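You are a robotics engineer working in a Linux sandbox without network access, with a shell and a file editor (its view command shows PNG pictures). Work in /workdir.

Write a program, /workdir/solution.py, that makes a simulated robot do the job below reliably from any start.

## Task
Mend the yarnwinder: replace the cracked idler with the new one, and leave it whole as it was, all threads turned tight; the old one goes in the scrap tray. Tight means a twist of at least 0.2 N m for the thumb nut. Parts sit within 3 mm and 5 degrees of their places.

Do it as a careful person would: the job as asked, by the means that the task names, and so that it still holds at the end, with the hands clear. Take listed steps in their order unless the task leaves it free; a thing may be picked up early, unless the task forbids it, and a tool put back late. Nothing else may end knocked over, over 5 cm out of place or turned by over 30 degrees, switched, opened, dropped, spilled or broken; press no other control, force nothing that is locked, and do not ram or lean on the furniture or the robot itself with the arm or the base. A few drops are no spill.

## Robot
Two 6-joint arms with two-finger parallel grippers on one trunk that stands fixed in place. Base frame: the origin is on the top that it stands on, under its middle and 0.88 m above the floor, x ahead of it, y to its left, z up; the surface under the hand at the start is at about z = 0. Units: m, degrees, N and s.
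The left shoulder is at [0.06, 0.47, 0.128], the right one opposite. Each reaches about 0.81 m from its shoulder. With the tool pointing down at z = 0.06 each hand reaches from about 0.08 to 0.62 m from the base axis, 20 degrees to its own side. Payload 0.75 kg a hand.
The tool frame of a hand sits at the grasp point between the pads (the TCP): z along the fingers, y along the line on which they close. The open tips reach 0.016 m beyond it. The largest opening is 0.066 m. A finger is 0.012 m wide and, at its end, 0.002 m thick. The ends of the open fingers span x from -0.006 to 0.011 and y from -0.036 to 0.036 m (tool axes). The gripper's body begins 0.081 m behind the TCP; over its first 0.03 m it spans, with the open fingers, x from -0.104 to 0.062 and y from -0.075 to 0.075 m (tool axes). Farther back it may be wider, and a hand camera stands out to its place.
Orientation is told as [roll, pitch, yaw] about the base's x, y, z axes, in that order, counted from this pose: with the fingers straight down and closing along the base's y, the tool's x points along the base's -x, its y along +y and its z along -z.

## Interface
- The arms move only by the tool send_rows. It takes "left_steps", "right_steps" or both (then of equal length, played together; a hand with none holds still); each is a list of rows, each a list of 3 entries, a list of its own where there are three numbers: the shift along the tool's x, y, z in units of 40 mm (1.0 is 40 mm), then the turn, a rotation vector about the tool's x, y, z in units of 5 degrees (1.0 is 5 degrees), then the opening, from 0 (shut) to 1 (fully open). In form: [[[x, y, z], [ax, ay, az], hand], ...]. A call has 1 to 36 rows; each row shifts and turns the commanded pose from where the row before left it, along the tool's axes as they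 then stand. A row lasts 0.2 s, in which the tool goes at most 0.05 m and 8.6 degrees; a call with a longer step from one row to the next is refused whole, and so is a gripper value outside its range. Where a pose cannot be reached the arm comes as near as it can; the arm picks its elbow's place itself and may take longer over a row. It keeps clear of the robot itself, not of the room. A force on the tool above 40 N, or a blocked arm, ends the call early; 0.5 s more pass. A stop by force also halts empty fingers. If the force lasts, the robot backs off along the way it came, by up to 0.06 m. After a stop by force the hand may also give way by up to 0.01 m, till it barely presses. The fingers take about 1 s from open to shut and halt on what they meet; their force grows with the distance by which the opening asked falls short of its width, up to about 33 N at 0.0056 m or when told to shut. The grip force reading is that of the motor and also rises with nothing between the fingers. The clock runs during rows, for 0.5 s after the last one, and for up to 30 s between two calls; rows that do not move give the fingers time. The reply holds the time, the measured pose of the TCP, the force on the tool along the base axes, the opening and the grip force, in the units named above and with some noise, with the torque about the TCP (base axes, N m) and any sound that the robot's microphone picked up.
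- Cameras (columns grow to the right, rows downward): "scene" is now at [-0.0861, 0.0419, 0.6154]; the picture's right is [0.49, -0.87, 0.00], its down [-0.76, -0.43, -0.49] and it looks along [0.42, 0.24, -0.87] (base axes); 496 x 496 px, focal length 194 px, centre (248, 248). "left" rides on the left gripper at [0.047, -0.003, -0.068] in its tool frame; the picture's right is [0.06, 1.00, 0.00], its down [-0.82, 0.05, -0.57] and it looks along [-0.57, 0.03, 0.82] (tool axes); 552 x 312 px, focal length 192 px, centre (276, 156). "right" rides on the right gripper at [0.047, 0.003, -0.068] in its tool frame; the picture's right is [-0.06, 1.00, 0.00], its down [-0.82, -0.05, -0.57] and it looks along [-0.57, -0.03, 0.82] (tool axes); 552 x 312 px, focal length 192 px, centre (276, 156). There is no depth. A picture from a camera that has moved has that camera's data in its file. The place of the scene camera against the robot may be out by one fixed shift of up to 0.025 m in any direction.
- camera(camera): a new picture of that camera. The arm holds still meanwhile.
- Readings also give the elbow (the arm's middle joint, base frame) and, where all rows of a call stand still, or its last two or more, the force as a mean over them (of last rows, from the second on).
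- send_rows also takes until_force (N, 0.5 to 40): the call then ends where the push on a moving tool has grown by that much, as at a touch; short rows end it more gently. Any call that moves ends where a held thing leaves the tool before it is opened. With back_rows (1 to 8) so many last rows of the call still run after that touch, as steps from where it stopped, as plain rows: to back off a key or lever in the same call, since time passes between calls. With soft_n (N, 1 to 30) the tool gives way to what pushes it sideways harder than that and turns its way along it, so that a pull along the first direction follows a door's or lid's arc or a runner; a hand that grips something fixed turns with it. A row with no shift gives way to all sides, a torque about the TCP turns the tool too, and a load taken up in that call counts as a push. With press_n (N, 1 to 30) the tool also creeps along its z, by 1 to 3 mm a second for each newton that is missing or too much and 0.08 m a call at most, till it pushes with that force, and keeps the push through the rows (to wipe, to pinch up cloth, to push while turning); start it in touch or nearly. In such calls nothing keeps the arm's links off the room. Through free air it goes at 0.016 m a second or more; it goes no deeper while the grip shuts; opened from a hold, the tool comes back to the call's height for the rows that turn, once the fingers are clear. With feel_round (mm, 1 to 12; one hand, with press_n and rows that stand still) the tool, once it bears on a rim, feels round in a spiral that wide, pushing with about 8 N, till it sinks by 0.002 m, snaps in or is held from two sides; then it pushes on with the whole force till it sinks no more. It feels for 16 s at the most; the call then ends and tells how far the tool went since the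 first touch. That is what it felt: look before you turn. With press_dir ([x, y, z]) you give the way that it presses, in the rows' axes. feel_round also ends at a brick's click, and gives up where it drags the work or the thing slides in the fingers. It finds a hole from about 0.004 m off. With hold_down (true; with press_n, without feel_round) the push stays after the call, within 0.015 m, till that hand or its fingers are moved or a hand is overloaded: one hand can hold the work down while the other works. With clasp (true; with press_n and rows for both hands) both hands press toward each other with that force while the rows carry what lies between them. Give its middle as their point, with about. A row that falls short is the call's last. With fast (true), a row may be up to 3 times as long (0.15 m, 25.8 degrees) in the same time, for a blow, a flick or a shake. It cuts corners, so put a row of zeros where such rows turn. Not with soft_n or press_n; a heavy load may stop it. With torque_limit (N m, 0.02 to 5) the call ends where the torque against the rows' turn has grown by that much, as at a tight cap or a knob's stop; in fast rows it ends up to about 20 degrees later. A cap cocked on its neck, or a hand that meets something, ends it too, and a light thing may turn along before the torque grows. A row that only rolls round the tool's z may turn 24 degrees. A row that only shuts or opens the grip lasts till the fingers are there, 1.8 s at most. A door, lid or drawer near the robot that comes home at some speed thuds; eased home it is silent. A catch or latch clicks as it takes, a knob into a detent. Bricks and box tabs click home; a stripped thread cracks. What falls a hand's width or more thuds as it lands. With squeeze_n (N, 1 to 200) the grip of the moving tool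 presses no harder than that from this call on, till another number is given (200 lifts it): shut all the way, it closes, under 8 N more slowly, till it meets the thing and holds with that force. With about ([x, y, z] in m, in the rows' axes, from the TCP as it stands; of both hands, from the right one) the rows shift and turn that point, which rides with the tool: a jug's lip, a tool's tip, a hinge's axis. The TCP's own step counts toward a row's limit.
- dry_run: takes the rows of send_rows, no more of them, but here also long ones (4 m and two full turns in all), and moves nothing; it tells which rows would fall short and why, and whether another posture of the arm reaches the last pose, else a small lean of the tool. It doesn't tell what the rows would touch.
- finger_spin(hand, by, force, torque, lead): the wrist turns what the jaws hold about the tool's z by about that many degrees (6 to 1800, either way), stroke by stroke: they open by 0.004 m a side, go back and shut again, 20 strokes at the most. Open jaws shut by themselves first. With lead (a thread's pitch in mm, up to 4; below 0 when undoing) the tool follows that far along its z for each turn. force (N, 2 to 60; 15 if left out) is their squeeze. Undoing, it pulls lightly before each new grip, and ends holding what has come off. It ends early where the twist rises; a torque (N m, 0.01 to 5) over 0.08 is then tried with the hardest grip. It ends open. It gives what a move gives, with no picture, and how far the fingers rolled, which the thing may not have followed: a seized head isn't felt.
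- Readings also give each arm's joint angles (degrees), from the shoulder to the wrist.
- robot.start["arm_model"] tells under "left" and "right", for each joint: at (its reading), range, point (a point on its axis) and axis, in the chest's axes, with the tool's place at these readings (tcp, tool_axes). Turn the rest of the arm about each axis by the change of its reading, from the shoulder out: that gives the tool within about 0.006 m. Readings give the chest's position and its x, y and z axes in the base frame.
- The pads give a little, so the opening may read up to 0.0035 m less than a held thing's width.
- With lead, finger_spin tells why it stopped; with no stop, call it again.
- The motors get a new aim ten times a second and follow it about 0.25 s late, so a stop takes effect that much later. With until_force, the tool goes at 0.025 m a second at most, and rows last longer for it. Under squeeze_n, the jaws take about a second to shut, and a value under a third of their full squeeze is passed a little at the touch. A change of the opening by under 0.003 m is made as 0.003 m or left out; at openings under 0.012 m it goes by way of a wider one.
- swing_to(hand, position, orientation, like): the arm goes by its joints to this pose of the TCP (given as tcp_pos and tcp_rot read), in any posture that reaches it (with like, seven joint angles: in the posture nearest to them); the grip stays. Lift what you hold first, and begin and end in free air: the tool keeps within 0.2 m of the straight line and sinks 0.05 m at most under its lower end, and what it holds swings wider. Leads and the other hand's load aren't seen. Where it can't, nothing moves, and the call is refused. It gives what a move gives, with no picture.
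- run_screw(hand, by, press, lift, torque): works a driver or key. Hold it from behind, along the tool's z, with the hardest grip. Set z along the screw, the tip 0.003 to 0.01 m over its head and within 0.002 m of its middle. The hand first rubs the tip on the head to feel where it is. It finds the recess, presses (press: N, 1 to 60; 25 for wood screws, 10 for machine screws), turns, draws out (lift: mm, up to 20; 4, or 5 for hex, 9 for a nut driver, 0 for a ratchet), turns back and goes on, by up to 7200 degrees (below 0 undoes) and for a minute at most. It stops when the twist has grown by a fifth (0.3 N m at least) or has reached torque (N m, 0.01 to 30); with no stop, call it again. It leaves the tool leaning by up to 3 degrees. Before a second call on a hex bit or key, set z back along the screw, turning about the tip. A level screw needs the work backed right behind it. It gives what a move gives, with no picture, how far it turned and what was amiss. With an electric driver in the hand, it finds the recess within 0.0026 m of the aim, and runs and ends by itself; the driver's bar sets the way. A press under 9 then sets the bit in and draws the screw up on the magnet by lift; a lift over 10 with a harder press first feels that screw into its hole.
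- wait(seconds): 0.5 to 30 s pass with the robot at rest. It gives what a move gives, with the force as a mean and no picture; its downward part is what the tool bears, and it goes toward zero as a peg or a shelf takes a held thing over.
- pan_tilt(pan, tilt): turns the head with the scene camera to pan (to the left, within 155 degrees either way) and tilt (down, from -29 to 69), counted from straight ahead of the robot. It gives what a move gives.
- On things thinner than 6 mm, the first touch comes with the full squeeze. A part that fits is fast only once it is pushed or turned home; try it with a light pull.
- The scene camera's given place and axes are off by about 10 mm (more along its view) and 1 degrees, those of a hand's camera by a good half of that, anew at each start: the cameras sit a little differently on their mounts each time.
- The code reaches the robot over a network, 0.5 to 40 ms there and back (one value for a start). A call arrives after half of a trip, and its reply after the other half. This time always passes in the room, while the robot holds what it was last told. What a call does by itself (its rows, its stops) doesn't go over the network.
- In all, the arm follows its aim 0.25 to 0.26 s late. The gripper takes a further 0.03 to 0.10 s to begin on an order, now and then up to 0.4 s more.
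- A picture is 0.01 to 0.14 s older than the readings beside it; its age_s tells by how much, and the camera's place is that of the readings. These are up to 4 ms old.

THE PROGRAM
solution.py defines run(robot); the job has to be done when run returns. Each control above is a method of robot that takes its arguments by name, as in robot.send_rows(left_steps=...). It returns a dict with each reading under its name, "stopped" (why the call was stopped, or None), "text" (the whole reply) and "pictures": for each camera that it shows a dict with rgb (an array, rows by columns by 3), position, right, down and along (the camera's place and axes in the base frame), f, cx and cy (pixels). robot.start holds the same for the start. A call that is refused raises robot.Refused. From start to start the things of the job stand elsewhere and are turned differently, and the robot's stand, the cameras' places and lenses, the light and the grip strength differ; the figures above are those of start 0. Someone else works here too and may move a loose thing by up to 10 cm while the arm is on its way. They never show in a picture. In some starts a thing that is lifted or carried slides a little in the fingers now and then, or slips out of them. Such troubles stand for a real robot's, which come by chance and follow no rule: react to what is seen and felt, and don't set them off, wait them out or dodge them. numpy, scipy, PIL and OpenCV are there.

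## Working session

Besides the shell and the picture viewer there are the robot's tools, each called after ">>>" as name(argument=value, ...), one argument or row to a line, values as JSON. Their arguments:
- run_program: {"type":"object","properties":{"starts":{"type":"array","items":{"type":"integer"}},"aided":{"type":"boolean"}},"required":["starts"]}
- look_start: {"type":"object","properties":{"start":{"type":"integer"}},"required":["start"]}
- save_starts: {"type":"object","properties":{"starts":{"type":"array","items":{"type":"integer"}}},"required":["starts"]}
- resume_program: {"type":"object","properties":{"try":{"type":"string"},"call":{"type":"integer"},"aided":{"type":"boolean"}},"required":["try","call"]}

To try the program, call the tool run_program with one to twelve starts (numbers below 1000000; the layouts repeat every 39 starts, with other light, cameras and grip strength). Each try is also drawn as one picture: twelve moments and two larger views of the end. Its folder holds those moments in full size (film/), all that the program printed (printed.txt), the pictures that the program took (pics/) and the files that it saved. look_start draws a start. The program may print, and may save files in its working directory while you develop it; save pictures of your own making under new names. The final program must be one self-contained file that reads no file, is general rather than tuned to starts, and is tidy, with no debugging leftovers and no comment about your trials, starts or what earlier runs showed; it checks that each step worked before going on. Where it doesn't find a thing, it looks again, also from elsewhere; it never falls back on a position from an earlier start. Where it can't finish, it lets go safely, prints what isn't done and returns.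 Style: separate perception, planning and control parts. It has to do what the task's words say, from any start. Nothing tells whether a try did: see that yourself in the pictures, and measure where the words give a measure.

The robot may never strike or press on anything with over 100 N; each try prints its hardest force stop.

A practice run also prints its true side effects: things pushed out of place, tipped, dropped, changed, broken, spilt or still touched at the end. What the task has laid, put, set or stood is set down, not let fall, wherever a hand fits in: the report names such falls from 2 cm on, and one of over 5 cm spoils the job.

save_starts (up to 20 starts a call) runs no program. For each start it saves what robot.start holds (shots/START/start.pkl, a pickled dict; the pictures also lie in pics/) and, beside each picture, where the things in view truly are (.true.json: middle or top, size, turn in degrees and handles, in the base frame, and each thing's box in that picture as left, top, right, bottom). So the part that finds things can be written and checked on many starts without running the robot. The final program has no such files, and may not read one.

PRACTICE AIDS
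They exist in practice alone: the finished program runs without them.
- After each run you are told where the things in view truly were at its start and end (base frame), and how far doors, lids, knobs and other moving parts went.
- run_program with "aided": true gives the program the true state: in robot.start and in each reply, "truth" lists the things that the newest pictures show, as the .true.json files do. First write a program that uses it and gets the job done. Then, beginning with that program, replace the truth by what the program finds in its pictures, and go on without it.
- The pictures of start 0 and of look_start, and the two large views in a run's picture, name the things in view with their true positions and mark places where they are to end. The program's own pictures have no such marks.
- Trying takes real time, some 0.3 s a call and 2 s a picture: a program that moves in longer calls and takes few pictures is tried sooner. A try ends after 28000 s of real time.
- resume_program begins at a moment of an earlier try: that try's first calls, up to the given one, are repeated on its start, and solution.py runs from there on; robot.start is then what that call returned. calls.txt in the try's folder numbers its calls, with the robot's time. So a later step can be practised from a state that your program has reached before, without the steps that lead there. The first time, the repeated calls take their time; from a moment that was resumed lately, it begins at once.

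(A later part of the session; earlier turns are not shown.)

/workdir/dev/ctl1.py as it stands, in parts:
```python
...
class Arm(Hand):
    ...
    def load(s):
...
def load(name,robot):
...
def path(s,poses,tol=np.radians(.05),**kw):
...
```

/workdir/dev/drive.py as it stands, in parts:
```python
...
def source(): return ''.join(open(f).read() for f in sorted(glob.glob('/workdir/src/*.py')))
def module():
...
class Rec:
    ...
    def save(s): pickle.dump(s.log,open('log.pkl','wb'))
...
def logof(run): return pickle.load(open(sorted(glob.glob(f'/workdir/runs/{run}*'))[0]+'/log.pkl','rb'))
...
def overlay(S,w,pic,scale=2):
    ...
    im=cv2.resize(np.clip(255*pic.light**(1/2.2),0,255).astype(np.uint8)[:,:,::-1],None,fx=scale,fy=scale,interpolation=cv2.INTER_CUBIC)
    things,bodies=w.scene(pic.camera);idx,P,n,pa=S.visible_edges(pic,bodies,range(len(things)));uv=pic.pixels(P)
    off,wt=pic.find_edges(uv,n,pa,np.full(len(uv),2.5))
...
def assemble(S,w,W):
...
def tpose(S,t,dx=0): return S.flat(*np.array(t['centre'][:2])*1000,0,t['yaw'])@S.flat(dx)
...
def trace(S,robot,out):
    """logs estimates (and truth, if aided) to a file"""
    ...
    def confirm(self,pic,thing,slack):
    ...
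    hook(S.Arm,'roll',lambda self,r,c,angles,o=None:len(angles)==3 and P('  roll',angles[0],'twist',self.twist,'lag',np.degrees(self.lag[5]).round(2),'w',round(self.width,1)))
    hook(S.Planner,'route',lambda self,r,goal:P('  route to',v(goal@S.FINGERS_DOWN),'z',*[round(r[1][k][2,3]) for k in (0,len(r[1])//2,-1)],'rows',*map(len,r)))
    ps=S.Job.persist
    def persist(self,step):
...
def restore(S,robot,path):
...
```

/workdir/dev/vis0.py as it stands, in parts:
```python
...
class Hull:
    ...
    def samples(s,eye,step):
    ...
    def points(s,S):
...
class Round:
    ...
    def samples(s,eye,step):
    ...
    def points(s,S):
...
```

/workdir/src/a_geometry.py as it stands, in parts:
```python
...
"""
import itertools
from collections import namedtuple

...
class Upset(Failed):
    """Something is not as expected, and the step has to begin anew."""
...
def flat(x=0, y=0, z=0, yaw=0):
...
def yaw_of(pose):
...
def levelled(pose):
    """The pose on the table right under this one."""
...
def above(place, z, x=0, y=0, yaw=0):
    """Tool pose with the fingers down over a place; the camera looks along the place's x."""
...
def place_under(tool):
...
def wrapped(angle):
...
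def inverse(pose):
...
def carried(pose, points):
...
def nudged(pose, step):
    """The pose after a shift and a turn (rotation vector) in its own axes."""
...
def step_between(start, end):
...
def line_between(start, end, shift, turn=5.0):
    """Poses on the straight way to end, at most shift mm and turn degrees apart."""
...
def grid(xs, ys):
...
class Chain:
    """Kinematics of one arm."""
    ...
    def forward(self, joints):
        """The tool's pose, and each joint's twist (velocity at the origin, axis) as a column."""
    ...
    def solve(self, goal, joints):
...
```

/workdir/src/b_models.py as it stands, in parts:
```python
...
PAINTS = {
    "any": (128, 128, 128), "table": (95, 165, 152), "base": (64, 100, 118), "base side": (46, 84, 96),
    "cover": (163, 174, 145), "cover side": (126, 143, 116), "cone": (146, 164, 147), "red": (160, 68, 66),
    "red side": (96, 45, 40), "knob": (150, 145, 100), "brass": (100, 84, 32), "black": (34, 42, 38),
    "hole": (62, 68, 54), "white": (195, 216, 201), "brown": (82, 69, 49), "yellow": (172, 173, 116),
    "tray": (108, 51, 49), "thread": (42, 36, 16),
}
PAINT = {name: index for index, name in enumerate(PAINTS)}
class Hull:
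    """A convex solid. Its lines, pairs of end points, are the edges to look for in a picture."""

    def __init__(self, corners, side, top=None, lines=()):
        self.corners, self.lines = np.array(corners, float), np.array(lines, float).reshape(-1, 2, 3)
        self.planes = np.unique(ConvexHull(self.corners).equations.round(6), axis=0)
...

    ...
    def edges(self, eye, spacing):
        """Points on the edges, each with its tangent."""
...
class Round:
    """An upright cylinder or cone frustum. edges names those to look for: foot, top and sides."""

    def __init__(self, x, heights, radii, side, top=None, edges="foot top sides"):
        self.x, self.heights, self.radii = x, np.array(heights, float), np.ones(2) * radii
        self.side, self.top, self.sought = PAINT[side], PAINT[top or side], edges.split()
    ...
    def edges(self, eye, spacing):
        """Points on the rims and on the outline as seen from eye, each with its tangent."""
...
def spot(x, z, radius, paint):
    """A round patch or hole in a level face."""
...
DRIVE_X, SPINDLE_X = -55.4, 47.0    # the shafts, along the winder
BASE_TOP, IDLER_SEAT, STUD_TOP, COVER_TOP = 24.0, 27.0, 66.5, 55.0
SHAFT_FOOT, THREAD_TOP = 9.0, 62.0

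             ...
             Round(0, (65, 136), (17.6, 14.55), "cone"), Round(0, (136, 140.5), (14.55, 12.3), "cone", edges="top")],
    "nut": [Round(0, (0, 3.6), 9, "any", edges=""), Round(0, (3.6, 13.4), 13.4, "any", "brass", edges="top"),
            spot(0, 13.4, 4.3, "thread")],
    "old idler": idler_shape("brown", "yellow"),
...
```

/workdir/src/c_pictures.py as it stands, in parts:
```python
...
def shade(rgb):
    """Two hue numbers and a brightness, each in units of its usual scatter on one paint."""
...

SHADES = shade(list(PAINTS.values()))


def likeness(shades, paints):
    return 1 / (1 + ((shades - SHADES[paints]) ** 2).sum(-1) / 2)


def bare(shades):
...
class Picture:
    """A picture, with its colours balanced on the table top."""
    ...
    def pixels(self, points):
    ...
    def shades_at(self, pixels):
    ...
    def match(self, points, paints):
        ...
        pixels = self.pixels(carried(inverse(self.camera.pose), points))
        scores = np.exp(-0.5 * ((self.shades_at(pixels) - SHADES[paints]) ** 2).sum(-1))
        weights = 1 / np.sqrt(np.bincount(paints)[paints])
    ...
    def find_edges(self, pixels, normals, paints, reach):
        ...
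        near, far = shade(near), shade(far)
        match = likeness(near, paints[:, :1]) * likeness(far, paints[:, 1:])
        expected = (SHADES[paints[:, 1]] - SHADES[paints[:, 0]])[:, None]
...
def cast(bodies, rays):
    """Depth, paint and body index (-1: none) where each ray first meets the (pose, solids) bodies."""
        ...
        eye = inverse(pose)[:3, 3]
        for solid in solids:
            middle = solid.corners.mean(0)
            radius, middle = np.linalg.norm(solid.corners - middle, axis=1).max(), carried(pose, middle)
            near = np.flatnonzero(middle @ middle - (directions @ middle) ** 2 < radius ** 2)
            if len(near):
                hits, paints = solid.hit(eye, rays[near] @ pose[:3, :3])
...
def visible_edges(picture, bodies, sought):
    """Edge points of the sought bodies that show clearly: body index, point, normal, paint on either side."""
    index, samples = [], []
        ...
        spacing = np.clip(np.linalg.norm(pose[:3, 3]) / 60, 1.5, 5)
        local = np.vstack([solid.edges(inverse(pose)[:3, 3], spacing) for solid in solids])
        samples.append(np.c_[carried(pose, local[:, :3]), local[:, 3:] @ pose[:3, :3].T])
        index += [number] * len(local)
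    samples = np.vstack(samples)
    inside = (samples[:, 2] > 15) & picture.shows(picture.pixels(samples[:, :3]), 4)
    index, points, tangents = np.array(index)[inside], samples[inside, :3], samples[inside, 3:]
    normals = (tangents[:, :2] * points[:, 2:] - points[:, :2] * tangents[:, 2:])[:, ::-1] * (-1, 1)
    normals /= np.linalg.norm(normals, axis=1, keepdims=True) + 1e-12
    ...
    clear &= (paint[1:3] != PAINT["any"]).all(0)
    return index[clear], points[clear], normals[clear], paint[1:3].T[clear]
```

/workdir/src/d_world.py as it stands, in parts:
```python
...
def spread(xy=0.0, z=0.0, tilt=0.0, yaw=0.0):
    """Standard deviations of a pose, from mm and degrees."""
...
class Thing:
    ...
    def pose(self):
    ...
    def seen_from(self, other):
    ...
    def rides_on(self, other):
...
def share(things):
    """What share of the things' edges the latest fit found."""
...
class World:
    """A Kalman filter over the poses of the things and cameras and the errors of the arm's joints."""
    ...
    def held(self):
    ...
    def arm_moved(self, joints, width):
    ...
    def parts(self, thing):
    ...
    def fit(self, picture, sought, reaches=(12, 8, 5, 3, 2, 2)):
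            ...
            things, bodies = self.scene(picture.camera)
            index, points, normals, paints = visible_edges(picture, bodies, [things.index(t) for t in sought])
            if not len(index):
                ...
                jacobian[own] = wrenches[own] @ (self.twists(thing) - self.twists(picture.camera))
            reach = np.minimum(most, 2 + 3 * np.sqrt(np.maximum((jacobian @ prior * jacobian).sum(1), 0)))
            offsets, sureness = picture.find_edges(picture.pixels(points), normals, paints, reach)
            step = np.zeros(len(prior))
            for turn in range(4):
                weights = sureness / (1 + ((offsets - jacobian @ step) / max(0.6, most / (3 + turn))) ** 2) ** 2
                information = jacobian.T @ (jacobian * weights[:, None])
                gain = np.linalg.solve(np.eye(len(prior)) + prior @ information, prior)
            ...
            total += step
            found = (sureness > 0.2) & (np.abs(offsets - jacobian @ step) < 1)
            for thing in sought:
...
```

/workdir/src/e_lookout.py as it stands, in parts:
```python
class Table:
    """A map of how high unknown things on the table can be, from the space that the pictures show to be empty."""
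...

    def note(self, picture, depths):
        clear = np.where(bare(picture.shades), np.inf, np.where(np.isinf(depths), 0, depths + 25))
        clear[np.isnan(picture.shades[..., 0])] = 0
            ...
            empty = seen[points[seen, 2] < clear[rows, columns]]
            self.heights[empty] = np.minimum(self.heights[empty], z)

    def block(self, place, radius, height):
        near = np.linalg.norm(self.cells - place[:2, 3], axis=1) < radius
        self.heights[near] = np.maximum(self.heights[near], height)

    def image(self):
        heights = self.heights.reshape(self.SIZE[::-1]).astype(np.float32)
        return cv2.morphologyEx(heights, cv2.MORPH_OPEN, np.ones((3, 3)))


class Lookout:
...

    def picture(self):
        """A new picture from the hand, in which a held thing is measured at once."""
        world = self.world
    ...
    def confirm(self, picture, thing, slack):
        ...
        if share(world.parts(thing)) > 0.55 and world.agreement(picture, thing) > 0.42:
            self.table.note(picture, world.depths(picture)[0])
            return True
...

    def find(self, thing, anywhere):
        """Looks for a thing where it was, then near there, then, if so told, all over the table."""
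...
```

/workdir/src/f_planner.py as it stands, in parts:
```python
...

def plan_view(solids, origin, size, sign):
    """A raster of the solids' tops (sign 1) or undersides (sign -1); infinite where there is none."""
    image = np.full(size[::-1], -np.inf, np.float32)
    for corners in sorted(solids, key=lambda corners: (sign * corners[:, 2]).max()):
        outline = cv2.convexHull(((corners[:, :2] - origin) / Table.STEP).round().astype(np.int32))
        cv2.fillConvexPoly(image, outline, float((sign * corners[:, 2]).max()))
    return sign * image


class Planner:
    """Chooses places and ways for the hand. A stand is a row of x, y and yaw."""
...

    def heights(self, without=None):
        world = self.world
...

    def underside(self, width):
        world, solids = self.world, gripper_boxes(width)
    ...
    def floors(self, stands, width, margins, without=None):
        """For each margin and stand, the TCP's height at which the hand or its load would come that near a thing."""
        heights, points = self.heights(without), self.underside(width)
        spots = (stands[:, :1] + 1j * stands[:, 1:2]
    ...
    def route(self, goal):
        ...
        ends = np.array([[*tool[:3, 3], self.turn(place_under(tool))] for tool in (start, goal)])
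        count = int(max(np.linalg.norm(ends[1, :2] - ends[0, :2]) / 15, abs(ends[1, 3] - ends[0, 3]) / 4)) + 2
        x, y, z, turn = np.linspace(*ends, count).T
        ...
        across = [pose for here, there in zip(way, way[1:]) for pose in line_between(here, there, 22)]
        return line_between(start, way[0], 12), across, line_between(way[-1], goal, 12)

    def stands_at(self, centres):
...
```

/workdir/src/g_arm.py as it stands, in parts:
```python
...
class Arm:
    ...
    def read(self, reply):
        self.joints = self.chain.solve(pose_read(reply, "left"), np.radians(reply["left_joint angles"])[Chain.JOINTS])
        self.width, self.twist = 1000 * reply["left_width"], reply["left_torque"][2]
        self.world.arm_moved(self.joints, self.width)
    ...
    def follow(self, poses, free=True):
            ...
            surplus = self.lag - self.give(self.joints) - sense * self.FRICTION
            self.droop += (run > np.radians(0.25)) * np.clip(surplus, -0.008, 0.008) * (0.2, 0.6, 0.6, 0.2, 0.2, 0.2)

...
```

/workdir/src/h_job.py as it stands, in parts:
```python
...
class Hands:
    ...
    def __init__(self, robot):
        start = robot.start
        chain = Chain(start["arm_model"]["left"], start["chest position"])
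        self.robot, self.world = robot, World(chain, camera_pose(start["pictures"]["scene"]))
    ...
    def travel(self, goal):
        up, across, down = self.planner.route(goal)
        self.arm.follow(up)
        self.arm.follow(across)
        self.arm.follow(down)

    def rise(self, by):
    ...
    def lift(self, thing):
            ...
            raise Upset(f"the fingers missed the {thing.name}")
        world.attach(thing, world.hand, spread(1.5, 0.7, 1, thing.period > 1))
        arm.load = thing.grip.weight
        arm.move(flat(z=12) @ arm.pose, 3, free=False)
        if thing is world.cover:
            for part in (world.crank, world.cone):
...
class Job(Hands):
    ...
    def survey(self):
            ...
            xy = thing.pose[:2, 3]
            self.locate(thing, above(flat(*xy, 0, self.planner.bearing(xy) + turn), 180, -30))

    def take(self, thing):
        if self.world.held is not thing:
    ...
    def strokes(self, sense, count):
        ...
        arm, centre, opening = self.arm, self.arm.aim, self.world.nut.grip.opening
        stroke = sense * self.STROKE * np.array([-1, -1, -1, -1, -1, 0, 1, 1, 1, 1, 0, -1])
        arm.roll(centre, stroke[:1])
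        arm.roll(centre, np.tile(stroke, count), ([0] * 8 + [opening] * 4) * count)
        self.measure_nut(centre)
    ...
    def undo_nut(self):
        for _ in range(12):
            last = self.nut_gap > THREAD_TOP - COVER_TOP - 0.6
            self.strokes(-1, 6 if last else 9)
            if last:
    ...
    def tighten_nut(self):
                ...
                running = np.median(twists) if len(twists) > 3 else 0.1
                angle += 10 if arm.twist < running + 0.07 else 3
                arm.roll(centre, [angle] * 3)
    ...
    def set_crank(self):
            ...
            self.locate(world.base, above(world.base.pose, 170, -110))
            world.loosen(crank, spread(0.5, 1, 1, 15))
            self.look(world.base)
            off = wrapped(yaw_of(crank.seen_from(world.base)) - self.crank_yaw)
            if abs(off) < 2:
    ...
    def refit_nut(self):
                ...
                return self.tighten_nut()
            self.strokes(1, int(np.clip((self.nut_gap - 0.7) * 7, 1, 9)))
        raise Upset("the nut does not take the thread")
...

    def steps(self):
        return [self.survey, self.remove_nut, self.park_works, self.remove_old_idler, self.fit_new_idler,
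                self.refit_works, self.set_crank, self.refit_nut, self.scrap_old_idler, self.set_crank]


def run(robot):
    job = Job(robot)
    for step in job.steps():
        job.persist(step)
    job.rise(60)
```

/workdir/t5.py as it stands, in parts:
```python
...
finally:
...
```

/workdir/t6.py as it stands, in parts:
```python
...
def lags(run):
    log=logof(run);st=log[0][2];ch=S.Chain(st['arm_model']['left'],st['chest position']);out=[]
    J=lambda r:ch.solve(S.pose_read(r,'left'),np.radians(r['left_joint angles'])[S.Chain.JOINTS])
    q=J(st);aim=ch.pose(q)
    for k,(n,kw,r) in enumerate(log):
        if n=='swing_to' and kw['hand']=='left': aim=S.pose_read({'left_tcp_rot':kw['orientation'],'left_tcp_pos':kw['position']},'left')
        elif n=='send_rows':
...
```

```bash
cd /workdir; python3 - <<'E'
def sub(p,*pairs):
    s=open(p).read()
    for a,b in pairs:
        assert a in s,(p,a);s=s.replace(a,b)
    open(p,'w').write(s)
open('dev/ed.py','w').write('''def sub(p,*pairs):
    p='/workdir/'+p;s=open(p).read()
    for a,b in pairs:
        assert s.count(a)==1,(p,s.count(a),a);s=s.replace(a,b)
    open(p,'w').write(s)
''')
sub('src/b_models.py',
('''"tray": (108, 51, 49), "thread": (42, 36, 16),
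}''','''"tray": (108, 51, 49), "brass side": (92, 92, 44),
}
SCATTER = {"brass": (1.4, 2.5, 1.6), "brass side": (2, 2, 1.8)}     # where a paint varies more than most'''),
('''    """A convex solid. Its lines, pairs of end points, are the edges to look for in a picture."""
''','''    """A convex solid. Its lines, pairs of end points, are the edges to look for in a picture."""

    rough = 0.15            # how far its edges may lie off the true ones
'''),
('''edges="foot top sides"):
''','''edges="foot top sides", rough=Hull.rough):
        self.rough = rough
'''),
('''Round(0, (3.6, 13.4), 13.4, "any", "brass", edges="top"),
            spot(0, 13.4, 4.3, "thread")],''','''Round(0, (3.6, 13.5), 13.4, "brass side", "brass", rough=0.6),
            Round(0, (13.5, 13.55), 4.3, "any", edges="")],'''))
sub('src/c_pictures.py',
('''SHADES = shade(list(PAINTS.values()))


def likeness(shades, paints):
    return 1 / (1 + ((shades - SHADES[paints]) ** 2).sum(-1) / 2)
''','''SHADES = shade(list(PAINTS.values()))
SCATTERS = np.array([SCATTER.get(name, (1, 1, 1)) for name in PAINTS])


def misfit(shades, paints):
    return (((shades - SHADES[paints]) / SCATTERS[paints]) ** 2).sum(-1) / 2
'''),
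('np.exp(-0.5 * ((self.shades_at(pixels) - SHADES[paints]) ** 2).sum(-1))','np.exp(-misfit(self.shades_at(pixels), paints))'),
('likeness(near, paints[:, :1]) * likeness(far, paints[:, 1:])','1 / (1 + misfit(near, paints[:, :1])) / (1 + misfit(far, paints[:, 1:]))'),
('''body index, point, normal, paint on either side."""''','''body index, point, normal, paint on either side,
    and the roughness in pixels."""'''),
('''        local = np.vstack([solid.edges(inverse(pose)[:3, 3], spacing) for solid in solids])
        samples.append(np.c_[carried(pose, local[:, :3]), local[:, 3:] @ pose[:3, :3].T])
        index += [number] * len(local)
''','''        for solid in solids:
            local = solid.edges(inverse(pose)[:3, 3], spacing)
            samples.append(np.c_[carried(pose, local[:, :3]), local[:, 3:] @ pose[:3, :3].T, np.full(len(local), solid.rough)])
            index += [number] * len(local)
'''),
('''samples[inside, :3], samples[inside, 3:]
''','''samples[inside, :3], samples[inside, 3:6]
    rough = samples[inside, 6] * picture.focal / points[:, 2]
'''),
('paint[1:3].T[clear]','paint[1:3].T[clear], rough[clear]'))
sub('src/d_world.py',
('index, points, normals, paints = visible','index, points, normals, paints, rough = visible'),
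('''            reach = np.minimum(most, 2 + 3 * np.sqrt(np.maximum((jacobian @ prior * jacobian).sum(1), 0)))
''','''            reach = rough + np.minimum(most, 2 + 3 * np.sqrt(np.maximum((jacobian @ prior * jacobian).sum(1), 0)))
'''),
('''                weights = sureness / (1 + ((offsets - jacobian @ step) / max(0.6, most / (3 + turn))) ** 2) ** 2
''','''                scale = np.hypot(max(0.6, most / (3 + turn)), 2 * rough)
                weights = sureness / (1 + rough ** 2) / (1 + ((offsets - jacobian @ step) / scale) ** 2) ** 2
'''),
('np.abs(offsets - jacobian @ step) < 1)','np.abs(offsets - jacobian @ step) < 0.8 + rough)'))
sub('src/e_lookout.py',
('''    def note(self, picture, depths):
        clear''','''    def note(self, picture, world):
        depths = world.depths(picture)[0]
        clear'''),
('''            self.heights[empty] = np.minimum(self.heights[empty], z)
''','''            self.heights[empty] = np.minimum(self.heights[empty], z)
        self.heights[np.isfinite(self.known(world)).ravel()] = 0

    def known(self, world, without=None):
        """The tops of the known things that are not in the hand."""
        solids = [carried(thing.pose, solid.corners) for thing in world.things if thing.known
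                  and not thing.rides_on(world.hand) and not thing.rides_on(without) for solid in thing.solids]
        return plan_view(solids, self.ORIGIN, self.SIZE, 1)
'''),
('''    def image(self):
        heights = self.heights.reshape(self.SIZE[::-1]).astype(np.float32)
        return cv2.morphologyEx(heights, cv2.MORPH_OPEN, np.ones((3, 3)))
''','''    def image(self, world, without=None):
        heights = self.heights.reshape(self.SIZE[::-1]).astype(np.float32)
        return np.maximum(cv2.morphologyEx(heights, cv2.MORPH_OPEN, np.ones((3, 3))), self.known(world, without))
'''),
('class Table:','''def plan_view(solids, origin, size, sign):
    """A raster of the solids' tops (sign 1) or undersides (sign -1); infinite where there is none."""
    image = np.full(size[::-1], -np.inf, np.float32)
    for corners in sorted(solids, key=lambda corners: (sign * corners[:, 2]).max()):
        outline = cv2.convexHull(((corners[:, :2] - origin) / Table.STEP).round().astype(np.int32))
        cv2.fillConvexPoly(image, outline, float((sign * corners[:, 2]).max()))
    return sign * image


class Table:'''),
('self.table.note(picture, world.depths(picture)[0])','self.table.note(picture, world)'),
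('''    def picture(self):
''','''    def map_from_head(self):
        """Adds the scene camera's first picture to the map, once the winder's true place tells that camera's error."""
        world = self.world
        picture = Picture(self.robot.start["pictures"]["scene"], world.head)
        seen = world.search(picture, world.base, world.base.pose[None, :2, 3], yaw_of(world.base.pose) + np.array([-4, 4]))[0][1]
        world.head.local = flat(*(world.base.pose - seen)[:2, 3]) @ world.head.local
        saved = world.save()
        world.fit(picture, world.parts(world.base) + [world.tray, world.new], (4, 3, 2, 2))
        self.table.note(picture, world)
        world.restore(saved)

    def picture(self):
'''))
s=open('src/f_planner.py').read();i=s.index('def plan_view');j=s.index('class Planner');s=s[:i]+s[j:]
i=s.index('    def heights');j=s.index('    def underside');s=s[:i]+s[j:];open('src/f_planner.py','w').write(s)
sub('src/f_planner.py',('self.heights(without), self','self.table.image(self.world, without), self'),
('''        count = int(max(''','''        if np.linalg.norm(ends[1, :2] - ends[0, :2]) < 8 and abs(ends[1, 3] - ends[0, 3]) < 5:
            return [line_between(start, goal, 12)]
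        count = int(max('''),
('''        return line_between(start, way[0], 12), across, line_between(way[-1], goal, 12)
''','''        up, down = line_between(start, way[0], 12), line_between(way[-1], goal, 12)
        legs = [up, across] if len(up) > 1 else [up + across]
        return legs + [down] if len(down) > 1 else legs[:-1] + [legs[-1] + down]
'''))
sub('src/h_job.py',('''        up, across, down = self.planner.route(goal)
        self.arm.follow(up)
        self.arm.follow(across)
        self.arm.follow(down)
''','''        for leg in self.planner.route(goal):
            self.arm.follow(leg)
'''),
('''180, -30))
''','''180, -30))
        self.lookout.map_from_head()
'''))
sub('src/g_arm.py',('(0.2, 0.6, 0.6, 0.2, 0.2, 0.2)','(0.1, 0.4, 0.3, 0.1, 0.1, 0.1)'))
sub('dev/drive.py',('idx,P,n,pa=S.visible_edges','idx,P,n,pa,_=S.visible_edges'),
("'z',*[round(r[1][k][2,3]) for k in (0,len(r[1])//2,-1)],","'z',*[round(p[2,3]) for p in sum(r,[])[::6]],"))
E
cat > solution.py <<'E'
import sys; sys.path.insert(0,'/workdir/dev')
from drive import *
S=module()
@wrap
def run(robot):
    open('src.py','w').write(source());trace(S,robot,'trace.txt');S.run(robot)
E
python3 t5.py 029_start0 2>&1| tail -3; cut -c1-170 /tmp/rp/trace.txt
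```

```text
replay ends at 3 (camera)
[0] STEP survey clock 0.0 real 0
[1]   route to [307.  160.6 265.  -72.    0. ] z 265 rows 1
```

>>> run_program(
  starts=[0],
  aided=true,
)

```text
start 0: the program crashed; ended at 264 s after 100 calls; force stops 6, the hardest at 40 N; side effects: mend nut is still touched; picture: runs/030_start0/film.png
truly, at the start (base frame, m): yarnwinder base middle [0.306, 0.093, 0.059], turned -69.0 degrees; drive wheel middle [0.282, 0.155, 0.043], turned -69.0 degrees; new idler middle [0.215, 0.28, 0.008], turned -80.0 degrees; wheel cover middle [0.3, 0.108, 0.051], turned -69.0 degrees; thumb nut middle [0.302, 0.103, 0.062], turned -69.0 degrees; winder crank middle [0.274, 0.176, 0.087], turned -69.0 degrees; winding cone middle [0.319, 0.06, 0.099], turned -69.0 degrees; cracked idler middle [0.302, 0.103, 0.035], turned -69.0 degrees; scrap tray top [0.348, 0.327, 0.004], turned -82.0 degrees; scrap tray middle [0.348, 0.327, 0.014], turned -82.0 degrees; bag sealer plug middle [0.393, -0.57, 0.085], turned -90.0 degrees; stapler arm middle [0.25, 0.499, 0.041], turned to -0.0 degrees (shut 0.0, open 9.0); paste pot middle [0.51, 0.4, 0.015], turned -90.0 degrees; stapler middle [0.25, 0.5, 0.016], turned -90.0 degrees; mount board card middle [0.45, 0.52, 0.002], turned -90.0 degrees; kitchen scale tare button middle [0.214, -0.425, 0.019], slid to -0.0 (shut 0.0, open 0.002)
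truly, at the end (base frame, m): yarnwinder base middle [0.304, 0.093, 0.121], turned -68.0 degrees; drive wheel middle [0.279, 0.154, 0.114], turned -68.0 degrees; new idler middle [0.215, 0.28, 0.008], turned -80.0 degrees; wheel cover middle [0.298, 0.108, 0.115], turned -68.0 degrees; thumb nut middle [0.301, 0.101, 0.133], turned 126.0 degrees; winder crank middle [0.274, 0.17, 0.161], turned -68.0 degrees; winding cone middle [0.322, 0.054, 0.156], turned -68.0 degrees; cracked idler middle [0.299, 0.105, 0.099], turned -68.0 degrees; scrap tray top [0.348, 0.327, 0.004], turned -82.0 degrees; yarnwinder leaflet middle [0.53, 0.145, 0.133], turned -90.0 degrees; scrap tray middle [0.348, 0.327, 0.014], turned -82.0 degrees; bag sealer plug middle [0.393, -0.57, 0.085], turned -90.0 degrees; carded fat quarter middle [0.25, -0.14, 0.008], turned 0.0 degrees; rolled tape measure middle [0.39, -0.15, 0.009], turned 90.0 degrees; kitchen scale tare button middle [0.214, -0.425, 0.019], slid to -0.0 (shut 0.0, open 0.002); kitchen scale middle [0.3, -0.37, 0.009], turned -90.0 degrees
truly, parts that move: stapler arm turns from 0 (shut) to 9 (open) degrees: -0 at the start, -0 to -0 on the way, -0 at the end; kitchen scale tare button slides from 0 (shut) to 2 (open) mm: -0 at the start, -0 to -0 on the way, -0 at the end
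[89] the arm was stopped: stopped in row 3 (left hand): the force on the tool passed its limit at 40 N (the readings are from after the stop); the commanded pose is now the measured one
[91] the arm was stopped: stopped in row 2 (left hand): the force on the tool passed its limit at 40 N (the readings are from after the stop); the commanded pose is now the measured one
[93] the arm was stopped: stopped in row 2 (left hand): the force on the tool passed its limit at 40 N (the readings are from after the stop); the commanded pose is now the measured one
[95] the arm was stopped: stopped in row 3 (left hand): the force on the tool passed its limit at 40 N (the readings are from after the stop); the commanded pose is now the measured one
[97] the arm was stopped: stopped in row 2 (left hand): the force on the tool passed its limit at 40 N (the readings are from after the stop); the commanded pose is now the measured one
[99] the arm was stopped: stopped in row 2 (left hand): the force on the tool passed its limit at 40 N (the readings are from after the stop); the commanded pose is now the measured one
Traceback (most recent call last):
  File "/workdir/dev/drive.py", line 19, in run
    try: main(robot)
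         ~~~~^^^^^^^
  File "solution.py", line 6, in run
    open('src.py','w').write(source());trace(S,robot,'trace.txt');S.run(robot)
                                                                  ~~~~~^^^^^^^
  File "/tmp/sol_5120.py", line 1346, in run
    job.persist(step)
    ~~~~~~~~~~~^^^^^^
  File "/workdir/dev/drive.py", line 82, in persist
    return ps(self,step)
  File "/tmp/sol_5120.py", line 1331, in persist
    raise Failed("it went wrong again and again")
sol.Failed: it went wrong again and again
```

```bash
cd /workdir; grep STEP runs/030*/trace.txt
```

```text
[0] STEP survey clock 0.0 real 0
[17] STEP remove_nut clock None real 113
```

```bash
cd /workdir; sed -n '10,50p' runs/030*/trace.txt | cut -c1-175; ls -l --time-style=full-iso runs/030*/pics/*.png | awk '{print $7,$9}' | cut -c1-8,19-; for r in 027_start1 027_start5 027_start9 027_start14 027_start22 027_start27 027_start31 027_start36 028 029 026; do ls -l --time-style=full-iso runs/$r*/solution.py runs/$r*/log.pkl | head -2 | awk '{printf "%s %s  ", substr($7,1,8),$9}'; echo; done; nproc; uptime
```

```text
[13]   look tray OK tra45/56 han149/163 ag [0.67] d [-0.8  0.9 -1.1  0.9] tcp [  24.6  -13.6  179.9 -146.2    0.3]
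[13]   route to [212.1 289.7 180.  -21.8   0. ] z 191 260 271 271 237 rows 8 14 8
[17]   look new idler NO new13/84 han141/161 ag [] d [0. 0. 0. 0.] tcp [-27.    9.8 181.2 -21.7   0.2]
[17]   look new idler OK new90/90 han142/161 ag [0.73] d [-1.2 -0.8  0.8 -0. ] tcp [ -1.5  11.1 180.4  -6.7   0.2]
[17] STEP remove_nut clock None real 113
[17]   route to [293.9  98.7 176.  -70.2   0. ] z 180 180 180 rows 16
[19]   look base OK bas60/101 cov67/67 cra24/24 con37/44 nut26/26 old0/0 han161/166 ag [0.8] d [ 1.1  0.6 -0.2 -0.1] tcp [ -1.8  -1.8 172.7   0.4   0.6] nut 54.98 crank -0.2
[20]   route to [294.6  98.2 101.  -70.3   0. ] z 160 rows 6
[22]   look base OK bas61/82 cov74/74 cra32/32 con47/64 nut50/55 old0/0 han149/160 ag [0.73] d [-0.4 -0.6 -1.1 -0. ] tcp [ -0.1  -0.1 102.    0.1   0.4] nut 54.97 crank -0.3
[23]   settle [-0.  -0.3  0.3 -0.1  0.1 -0.1] droop [ 0.  -1.  -0.3 -0.  -0.1  0. ]
[25]   look base OK bas66/86 cov75/75 cra11/11 con34/42 nut62/66 old0/0 han153/160 ag [0.72] d [ 0.5 -0.3  0.   0. ] tcp [-2.  -0.6 75.2 -0.1  0.4] nut 55.00 crank -0.3
[28]   settle [ 0.3  0.5  1.2 -0.1  0.1 -0. ] droop [ 0.  -1.  -0.3 -0.  -0.1  0. ]
[35]   look base OK bas65/89 cov76/76 cra9/9 con35/44 nut65/69 old0/0 han149/160 ag [0.71] d [0.3 0.1 0.3 0.7] tcp [ 0.6  1.3 75.7 -1.2  0.3] nut 56.60 crank -0.3
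[39]   settle [ 0.1  0.4 -1.5  0.1  0.2 -0.1] droop [ 0.  -1.  -0.2  0.  -0.1  0. ]
[46]   look base OK bas65/87 cov76/76 cra9/9 con36/47 nut67/69 old0/0 han149/160 ag [0.68] d [-0.  -0.1  0.2  0.4] tcp [ 0.   0.5 79.9 -1.   0.2] nut 57.61 crank -0.3
[47]   settle [ 0.5  0.3 -0.4 -0.   0.1  0.3] droop [ 0.  -1.  -0.2  0.  -0.1  0.1]
[54]   look base OK bas58/84 cov75/76 cra10/10 con40/49 nut69/70 old0/0 han150/159 ag [0.68] d [-0.2  0.1 -0.1 -0.2] tcp [-0.3  0.3 79.7 -0.6  0.2] nut 58.79 crank -0.3
[54]   settle [0.2 0.3 0.1 0.  0.2 0.6] droop [ 0.  -1.  -0.2  0.  -0.1  0.1]
[61]   look base OK bas61/88 cov74/74 cra9/9 con35/45 nut67/70 old0/0 han151/161 ag [0.7] d [-0.   0.1 -0.1 -0. ] tcp [ 0.2  1.  80.7 -1.1  0.1] nut 60.10 crank -0.3
[65]   settle [ 0.4 -0.2 -0.5  0.1  0.2  0.3] droop [ 0.  -1.  -0.2  0.  -0.1  0.1]
[72]   look base OK bas67/86 cov77/77 cra11/11 con34/45 nut65/71 old0/0 han150/161 ag [0.72] d [-0.1 -0.2  0.1 -0. ] tcp [-1.4  0.4 81.5 -0.8  0.3] nut 61.42 crank -0.3
[74]   settle [-0.1  0.6 -0.8  0.1  0.2 -0. ] droop [ 0.  -1.  -0.2  0.  -0.2  0.1]
[80]   look base OK bas63/85 cov74/74 cra9/9 con35/46 nut70/70 old0/0 han152/160 ag [0.7] d [-0.   0.1 -0.   0.2] tcp [ 0.1  1.  83.4 -0.7  0. ] nut 62.23 crank -0.3
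[83]   settle [-0.4  0.   0.6  0.1 -0.1 -0. ] droop [ 0.  -1.  -0.3  0.  -0.1  0.1]
[86]   push miss [ 4.6 -1.   9.9] held z 64.3
[87]   load nut nut68/69 [ -1.    0.  -20.8  -0.    0.3] w 26.1
[87]   route to [160.   79.1  40.8 -90.6   0.3] z 96 138 79 41 rows 6 13
[89] PRINT the arm was stopped: stopped in row 3 (left hand): the force on the tool passed its limit at 40 N (the readings are from after the stop); the commanded pose is now 
[90]   push miss [-4.1  2.3  7.5] held z 101.5
[90]   route to [160.   79.1  40.8 -90.6   0.3] z 124 86 41 rows 2 12
[91] PRINT the arm was stopped: stopped in row 2 (left hand): the force on the tool passed its limit at 40 N (the readings are from after the stop); the commanded pose is now 
[92]   push miss [-5.2  1.9  5. ] held z 106.9
[92]   route to [160.   79.1  40.8 -90.6   0.3] z 127 108 41 rows 2 14
[93] PRINT the arm was stopped: stopped in row 2 (left hand): the force on the tool passed its limit at 40 N (the readings are from after the stop); the commanded pose is now 
[94]   push miss [-4.8  1.4  5.3] held z 107.6
[94]   route to [175.   34.1  40.8 -90.2   0.3] z 137 154 60 rows 3 14
[95] PRINT the arm was stopped: stopped in row 3 (left hand): the force on the tool passed its limit at 40 N (the readings are from after the stop); the commanded pose is now 
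[96]   push miss [-3.1  1.2  5.7] held z 119.5
[96]   route to [175.   34.1  40.8 -90.2   0.3] z 147 154 75 rows 2 15
[97] PRINT the arm was stopped: stopped in row 2 (left hand): the force on the tool passed its limit at 40 N (the readings are from after the stop); the commanded pose is now 
[98]   push miss [-2.1  0.9  7.6] held z 122.7
00:00:00 runs/030_start0/pics/000_left.png
00:00:00 runs/030_start0/pics/000_right.png
00:00:00 runs/030_start0/pics/000_scene.png
00:00:00 runs/030_start0/pics/004_left.png
00:00:00 runs/030_start0/pics/006_left.png
00:00:00 runs/030_start0/pics/009_left.png
00:00:00 runs/030_start0/pics/011_left.png
00:00:00 runs/030_start0/pics/016_left.png
00:00:00 runs/030_start0/pics/021_left.png
00:00:00 runs/030_start0/pics/024_left.png
00:00:00 runs/030_start0/pics/027_left.png
00:00:00 runs/030_start0/pics/031_left.png
00:00:00 runs/030_start0/pics/044_left.png
00:00:00 runs/030_start0/pics/059_left.png
00:00:00 runs/030_start0/pics/070_left.png
00:00:00 runs/030_start0/pics/080_left.png
00:00:00 runs/030_start0/pics/093_left.png
00:00:00 runs/030_start0/pics/102_left.png
00:00:00 runs/030_start0/pics/110_left.png
22:39:09 runs/027_start1/log.pkl  22:37:10 runs/027_start1/solution.py  
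22:38:49 runs/027_start5/log.pkl  22:36:38 runs/027_start5/solution.py  
22:39:21 runs/027_start9/log.pkl  22:37:13 runs/027_start9/solution.py  
22:39:07 runs/027_start14/log.pkl  22:37:03 runs/027_start14/solution.py  
22:38:49 runs/027_start22/log.pkl  22:36:30 runs/027_start22/solution.py  
22:38:51 runs/027_start27/log.pkl  22:36:37 runs/027_start27/solution.py  
22:38:45 runs/027_start31/log.pkl  22:36:37 runs/027_start31/solution.py  
22:39:09 runs/027_start36/log.pkl  22:37:04 runs/027_start36/solution.py  
23:04:35 runs/028_start0/log.pkl  23:02:48 runs/028_start0/solution.py  
23:27:44 runs/029_start0/log.pkl  23:05:30 runs/029_start0/solution.py  
22:28:44 runs/026_start0/log.pkl  22:06:37 runs/026_start0/solution.py  
2
 23:54:13 up  9:01,  0 users,  load average: 0.01, 0.02, 0.00
```

```bash
cd /workdir; python3 - <<'E'
import sys; sys.path.insert(0,'/workdir/dev')
from drive import *
log=logof('030_start0')
c=0
for k,(n,kw,r) in enumerate(log[:47]):
    if 'clock' in r:
        if k>26: print(k,n,len(kw.get('left_steps',[])),round(r['clock']-c,2),r['left_width'])
        c=r['clock']
E
cat runs/030_start0/calls.txt | sed -n '28,36p' | cut -c1-200; grep -l "finger_spin" runs/*/solution.py
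```

```text
27 send_rows 1 0.7 0.0359
28 send_rows 1 0.8 0.0359
29 send_rows 1 0.7 0.0359
30 send_rows 1 0.7 0.0359
31 send_rows 36 10.3 0.0363
32 send_rows 36 9.4 0.0363
33 send_rows 36 9.8 0.0363
34 send_rows 1 0.7 0.0363
36 send_rows 1 0.9 0.0363
37 send_rows 1 0.8 0.0363
38 send_rows 1 0.7 0.0363
39 send_rows 1 0.7 0.0363
40 send_rows 1 0.7 0.0363
41 send_rows 1 0.8 0.0363
42 send_rows 36 9.7 0.0363
43 send_rows 36 10.1 0.0363
44 send_rows 36 9.6 0.0363
45 send_rows 1 0.7 0.0363
28 52.3 s send_rows
29 53.0 s send_rows
30 53.7 s send_rows
31 64.0 s send_rows
32 73.4 s send_rows
33 83.2 s send_rows
34 83.9 s send_rows
35 83.9 s camera
36 84.8 s send_rows
```

```bash
cd /workdir; python3 - <<'E'
import sys; sys.path.insert(0,'/workdir/dev')
from ed import sub
sub('src/h_job.py',
('''        world.attach(thing, world.hand, spread(1.5, 0.7, 1, thing.period > 1))
        arm.load = thing.grip.weight
        arm.move(flat(z=12) @ arm.pose, 3, free=False)
''','''        rest, goal = (thing.parent, thing.local), flat(z=11) @ arm.pose
        world.attach(thing, world.hand, spread(1.5, 0.7, 1, thing.period > 1))
        arm.load = thing.grip.weight
        arm.move(goal, 3, free=False)
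        if arm.miss(goal)[2] > 6.5:
            self.release(*rest, spread(0.3, 1), thing.grip.opening)
            raise Upset(f"the {thing.name} is stuck")
'''),
('''np.array([-1, -1, -1, -1, -1, 0, 1, 1, 1, 1, 0, -1])''','np.array([-1, 0, 1, 1, 1, 0, -1])'),
('([0] * 8 + [opening] * 4) * count','([0] * 4 + [opening] * 3) * count'),
('''> THREAD_TOP - COVER_TOP - 0.6
            self.strokes(-1, 6 if last else 9)''','''> THREAD_TOP - COVER_TOP - 0.7
            self.strokes(-1, 10)'''),
('angle += 10 if arm.twist < running + 0.07 else 3','angle = min(self.STROKE, angle + (10 if arm.twist < running + 0.07 else 3))'),
('* 7, 1, 9)','* 7, 1, 10)'),
('''            world.loosen(crank, spread(0.5, 1, 1, 15))
            self.look(world.base)
''','''            self.lookout.find_crank()
'''),
('''    def steps(self):
        return [self.survey, self.remove_nut, self.park_works, self.remove_old_idler, self.fit_new_idler,
                self.refit_works, self.set_crank, self.refit_nut, self.scrap_old_idler, self.set_crank]


def run(robot):
    job = Job(robot)
    for step in job.steps():
        job.persist(step)
    job.rise(60)
''','''    def let_go(self):
        """Sets down what the hand holds, in its proper way if that works, and draws the hand clear."""
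        for way in (self.park_works if self.world.laden else self.lay_aside, self.lower_here):
            if self.world.held:
                with contextlib.suppress(Failed, self.robot.Refused):
                    way()
        with contextlib.suppress(Failed, self.robot.Refused):
            self.rise(max(220 - self.arm.pose[2, 3], 1))

    def lower_here(self):
        arm = self.arm
        while arm.pose[2, 3] > 15:
            goal = flat(z=-8) @ arm.pose
            arm.move(goal, 4, free=False)
            if arm.miss(goal)[2] < -5:
                break
        self.release(None, self.world.held.pose, Lookout.STANDING)

    def steps(self):
        return [self.survey, self.remove_nut, self.park_works, self.remove_old_idler, self.fit_new_idler,
                self.refit_works, self.set_crank, self.refit_nut, self.scrap_old_idler, self.set_crank]


def run(robot):
    job = Job(robot)
    steps = job.steps()
    try:
        while steps:
            job.persist(steps[0])
            steps.pop(0)
        print("The yarnwinder is mended.")
    except (Failed, robot.Refused) as trouble:
        print(f"Stopped, because {trouble}. Not done:", ", ".join(step.__name__.replace("_", " ") for step in steps))
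    job.let_go()
'''))
sub('src/a_geometry.py',('import itertools\n','import contextlib\nimport itertools\n'))
sub('src/b_models.py',('THREAD_TOP = 9.0, 62.0','THREAD_TOP = 9.0, 62.3'))
sub('src/e_lookout.py',('''    def find(self, thing, anywhere):''','''    def find_crank(self):
        """Measures how the crank is turned."""
        world, picture, scores = self.world, self.picture(), {}
        for yaw in range(-180, 180, 10):
            world.crank.local = flat(DRIVE_X, yaw=yaw)
            scores[yaw] = world.agreement(picture, world.crank)
        world.put(world.crank, world.cover, flat(DRIVE_X, yaw=max(scores, key=scores.get)), spread(0.4, 0.5, 0.5, 8))
        if not self.confirm(picture, world.base, 0.5) or share([world.crank]) < 0.5:
            raise Upset("the crank is not seen")

    def find(self, thing, anywhere):'''))
E
cat > dev/fake.py <<'E'
"""kinematic stand-in for the robot, to test the program's logic offline"""
from drive import *
import json,cv2
from scipy.spatial.transform import Rotation
class Fake:
    class Refused(Exception): pass
    def __init__(s,S,k,events=None):
        s.S=S;s.start=st=pickle.load(open(f'/workdir/shots/{k}/start.pkl','rb'));s.events=events or (lambda s:None);s.n=0
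        t={x['name']:x for x in json.load(open(f'/workdir/shots/{k}/pics/000_scene.true.json'))['things'] if 'centre' in x}
        s.ch=S.Chain(st['arm_model']['left'],st['chest position']);s.w=w=S.World(s.ch,S.camera_pose(st['pictures']['scene']))
        s.q=s.ch.solve(S.pose_read(st,'left'),np.radians(st['left_joint angles'])[S.Chain.JOINTS]);s.width=65.9;w.arm_moved(s.q,s.width);s.aim=s.ch.pose(s.q)
        w.fit(S.Picture(st['pictures']['left'],w.camera),[w.hand],(25,16,12,8,5,3,2,2));s.rng=np.random.default_rng(k)
        w.bias=np.radians(s.rng.normal(size=6)*[.5,.5,.5,2,2,2]);w.sag*=0
        assemble(S,w,tpose(S,t['wheel cover'],5.5));w.put(w.tray,None,tpose(S,t['scrap tray']),S.spread());w.put(w.new,None,tpose(S,t['new idler']),S.spread())
        s.turning=None;s.twist=0;s.tight=0;s.clock=0;s.lost=False
    def reply(s,stopped=None):
        P=s.ch.pose(s.q);S=s.S
        return {'stopped':stopped,'clock':round(s.clock,1),'left_tcp_pos':list(P[:3,3]/1000),'left_tcp_rot':list(Rotation.from_matrix((P@S.FINGERS_DOWN)[:3,:3]).as_euler('xyz',degrees=True)),'left_joint angles':list(np.insert(np.degrees(s.q),2,0)),'left_width':s.width/1000,'left_torque':[0,0,s.twist]}
    def support(s,t):
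        S,w=s.S,s.w;b=t.seen_from(w.base);y=t.seen_from(w.tray);r=np.linalg.norm(b[:2,3])
        if r<12:
            seat,top={'nut':(62.3,66.5),'cover':(0,20.5)}.get(t.name,(27,66.5))
            return (w.base,seat) if r<1.3 or b[2,3]<top-1 else (None,top)
        if t is w.cover: return None,-1.5
        return (w.tray,4) if (np.abs(y[:2,3])<(25,12)).all() else (None,0)
    def row(s,o):
        S,w=s.S,s.w;tool,tw=s.ch.forward(s.q);give=np.radians([0,-1,-.3,0,0,0])+w.laden*4.4/137e3*tw.T@(0,0,1,tool[1,3],-tool[0,3],0)
        a=s.ch.solve(s.aim,s.q)-give;F=S.Arm.FRICTION;q=np.clip(s.q,a-F,a+F);old=w.hand.pose;t=w.held
        if t:
            z=s.support(t)[1];w.arm_moved(q,s.width);d=z-t.pose[2,3]
            if d>0: q=s.ch.solve(S.flat(z=d)@s.ch.pose(q),q)
        s.q=q;w.arm_moved(q,s.width);s.twist=.02;s.clock+=.2
        if s.turning is not None:
            d=S.wrapped(S.yaw_of(S.place_under(w.hand.pose))-S.yaw_of(S.place_under(old)));up=w.hand.pose[2,3]-s.z0
            if s.turning is w.crank: w.crank.local=w.crank.local@S.flat(yaw=d)
            else:
                z=w.nut.local[2,3]+d/360*1.25*.95-s.tight;s.tight=max(0,55-z);w.nut.local=S.flat(z=np.clip(z,55,62.3));s.twist=.1+s.tight/1.25*360*.015
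                if up>2:
                    if z>62.25: w.nut.local=S.flat(z=62.3+up);w.attach(w.nut,w.hand,S.spread());s.turning=None
                    else: s.q=s.ch.solve(S.flat(z=2-up)@s.ch.pose(q),q);w.arm_moved(s.q,s.width)
        if o>0:
            if t:
                p,z=s.support(t);fall=t.pose[2,3]-z
                if fall>2: print('   FAKE: fall',t.name,round(fall,1))
                P=S.flat(z=z)@S.levelled(t.pose);w.put(t,p,S.flat(z=z) if p is w.base else P if p is None else S.inverse(p.pose)@P,S.spread())
            s.turning=None;s.width=65.9*o
        elif not t and s.turning is None:
            s.width=0
            for t in (w.nut,w.cover,w.old,w.new,w.crank):
                m=S.step_between(S.above(t.pose,t.grip.z,t.grip.x),w.hand.pose)
                if np.abs(m[:3]).max()<6:
                    s.width=t.grip.width;s.z0=w.hand.pose[2,3]
                    if t is w.crank or t is w.nut and t.parent is w.base: s.turning=t
                    else: w.attach(t,w.hand,S.spread())
                    break
        w.arm_moved(s.q,s.width)
    def send_rows(s,left_steps):
        s.n+=1;s.events(s)
        assert len(left_steps)<=36
        for sh,tu,o in left_steps:
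            sh,tu=np.array(sh)*40,np.array(tu)*5
            if np.linalg.norm(sh)>50 or np.linalg.norm(tu)>(24 if np.abs(np.r_[sh,tu[:2]]).max()<1e-6 else 8.6): raise s.Refused(f'step {sh} {tu}')
            s.aim=s.S.nudged(s.aim,np.r_[sh,np.radians(tu)]);s.row(o)
        assert abs(s.q[5])<np.radians(170)
        return s.reply()
    def swing_to(s,hand,position,orientation,like=None):
        if hand=='left': s.aim=s.S.pose_read({'left_tcp_rot':orientation,'left_tcp_pos':position},'left');s.row(1)
        return s.reply()
    def camera(s,camera):
        S,w=s.S,s.w;shot=dict(s.start['pictures']['left']);H,W=shot['rgb'].shape[:2];px=S.grid(np.arange(W),np.arange(H))
        rays=np.c_[(px+.5-[shot['cx'],shot['cy']])/shot['f'],np.ones(len(px))];pa=S.cast(w.scene(w.camera)[1],rays)[1]
        im=np.array(list(S.PAINTS.values()),np.float32)[pa].reshape(H,W,3);im=cv2.GaussianBlur(im**2.2,(0,0),.7)**(1/2.2)
        shot['rgb']=np.clip(im+s.rng.normal(size=im.shape)*1.5,0,255).astype(np.uint8);return {'stopped':None,'pictures':{'left':shot}}
    def result(s):
        w=s.w;return ' '.join(f"{t.name}:{t.parent.name if t.parent else '-'}{t.local[2,3]:.0f}" for t in (w.nut,w.cover,w.old,w.new))+f' tight {s.tight/1.25*360*.015:.2f} crank {s.S.yaw_of(w.crank.local):.1f}'
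E
cat > t7.py <<'E'
import sys; sys.path.insert(0,'dev')
from fake import *
for k in map(int,sys.argv[1:]):
    os.makedirs(f'/tmp/fk{k}',exist_ok=True);os.chdir(f'/tmp/fk{k}')
    S=module();f=Fake(S,k);r=Rec(f);trace(S,r,'trace.txt');t0=time.time();S.run(r);print(k,f.result(),len(r.log),sum(n=='camera' for n,_,_ in r.log),round(time.time()-t0))
E
export OMP_NUM_THREADS=1; (python3 t7.py 0 & python3 t7.py 4; wait) 2>&1 | tail -30
```

```text
[118] the tray is not where it was
[140] the tray is not where it was
[162] the tray is not where it was
[184] the tray is not where it was
[206] the tray is not where it was
[228] the tray is not where it was
[229] Stopped, because it went wrong again and again. Not done: park works, remove old idler, fit new idler, refit works, set crank, refit nut, scrap old idler, set crank
0 nut:-0 cover:--2 old idler:base27 new idler:-0 tight 0.00 crank 0.0 261 79 242
[118] the tray is not where it was
[142] the tray is not where it was
[166] the tray is not where it was
[190] the tray is not where it was
[214] the tray is not where it was
[238] the tray is not where it was
[239] Stopped, because it went wrong again and again. Not done: park works, remove old idler, fit new idler, refit works, set crank, refit nut, scrap old idler, set crank
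4 nut:-0 cover:--2 old idler:base27 new idler:-0 tight 0.00 crank 0.0 273 86 247
```

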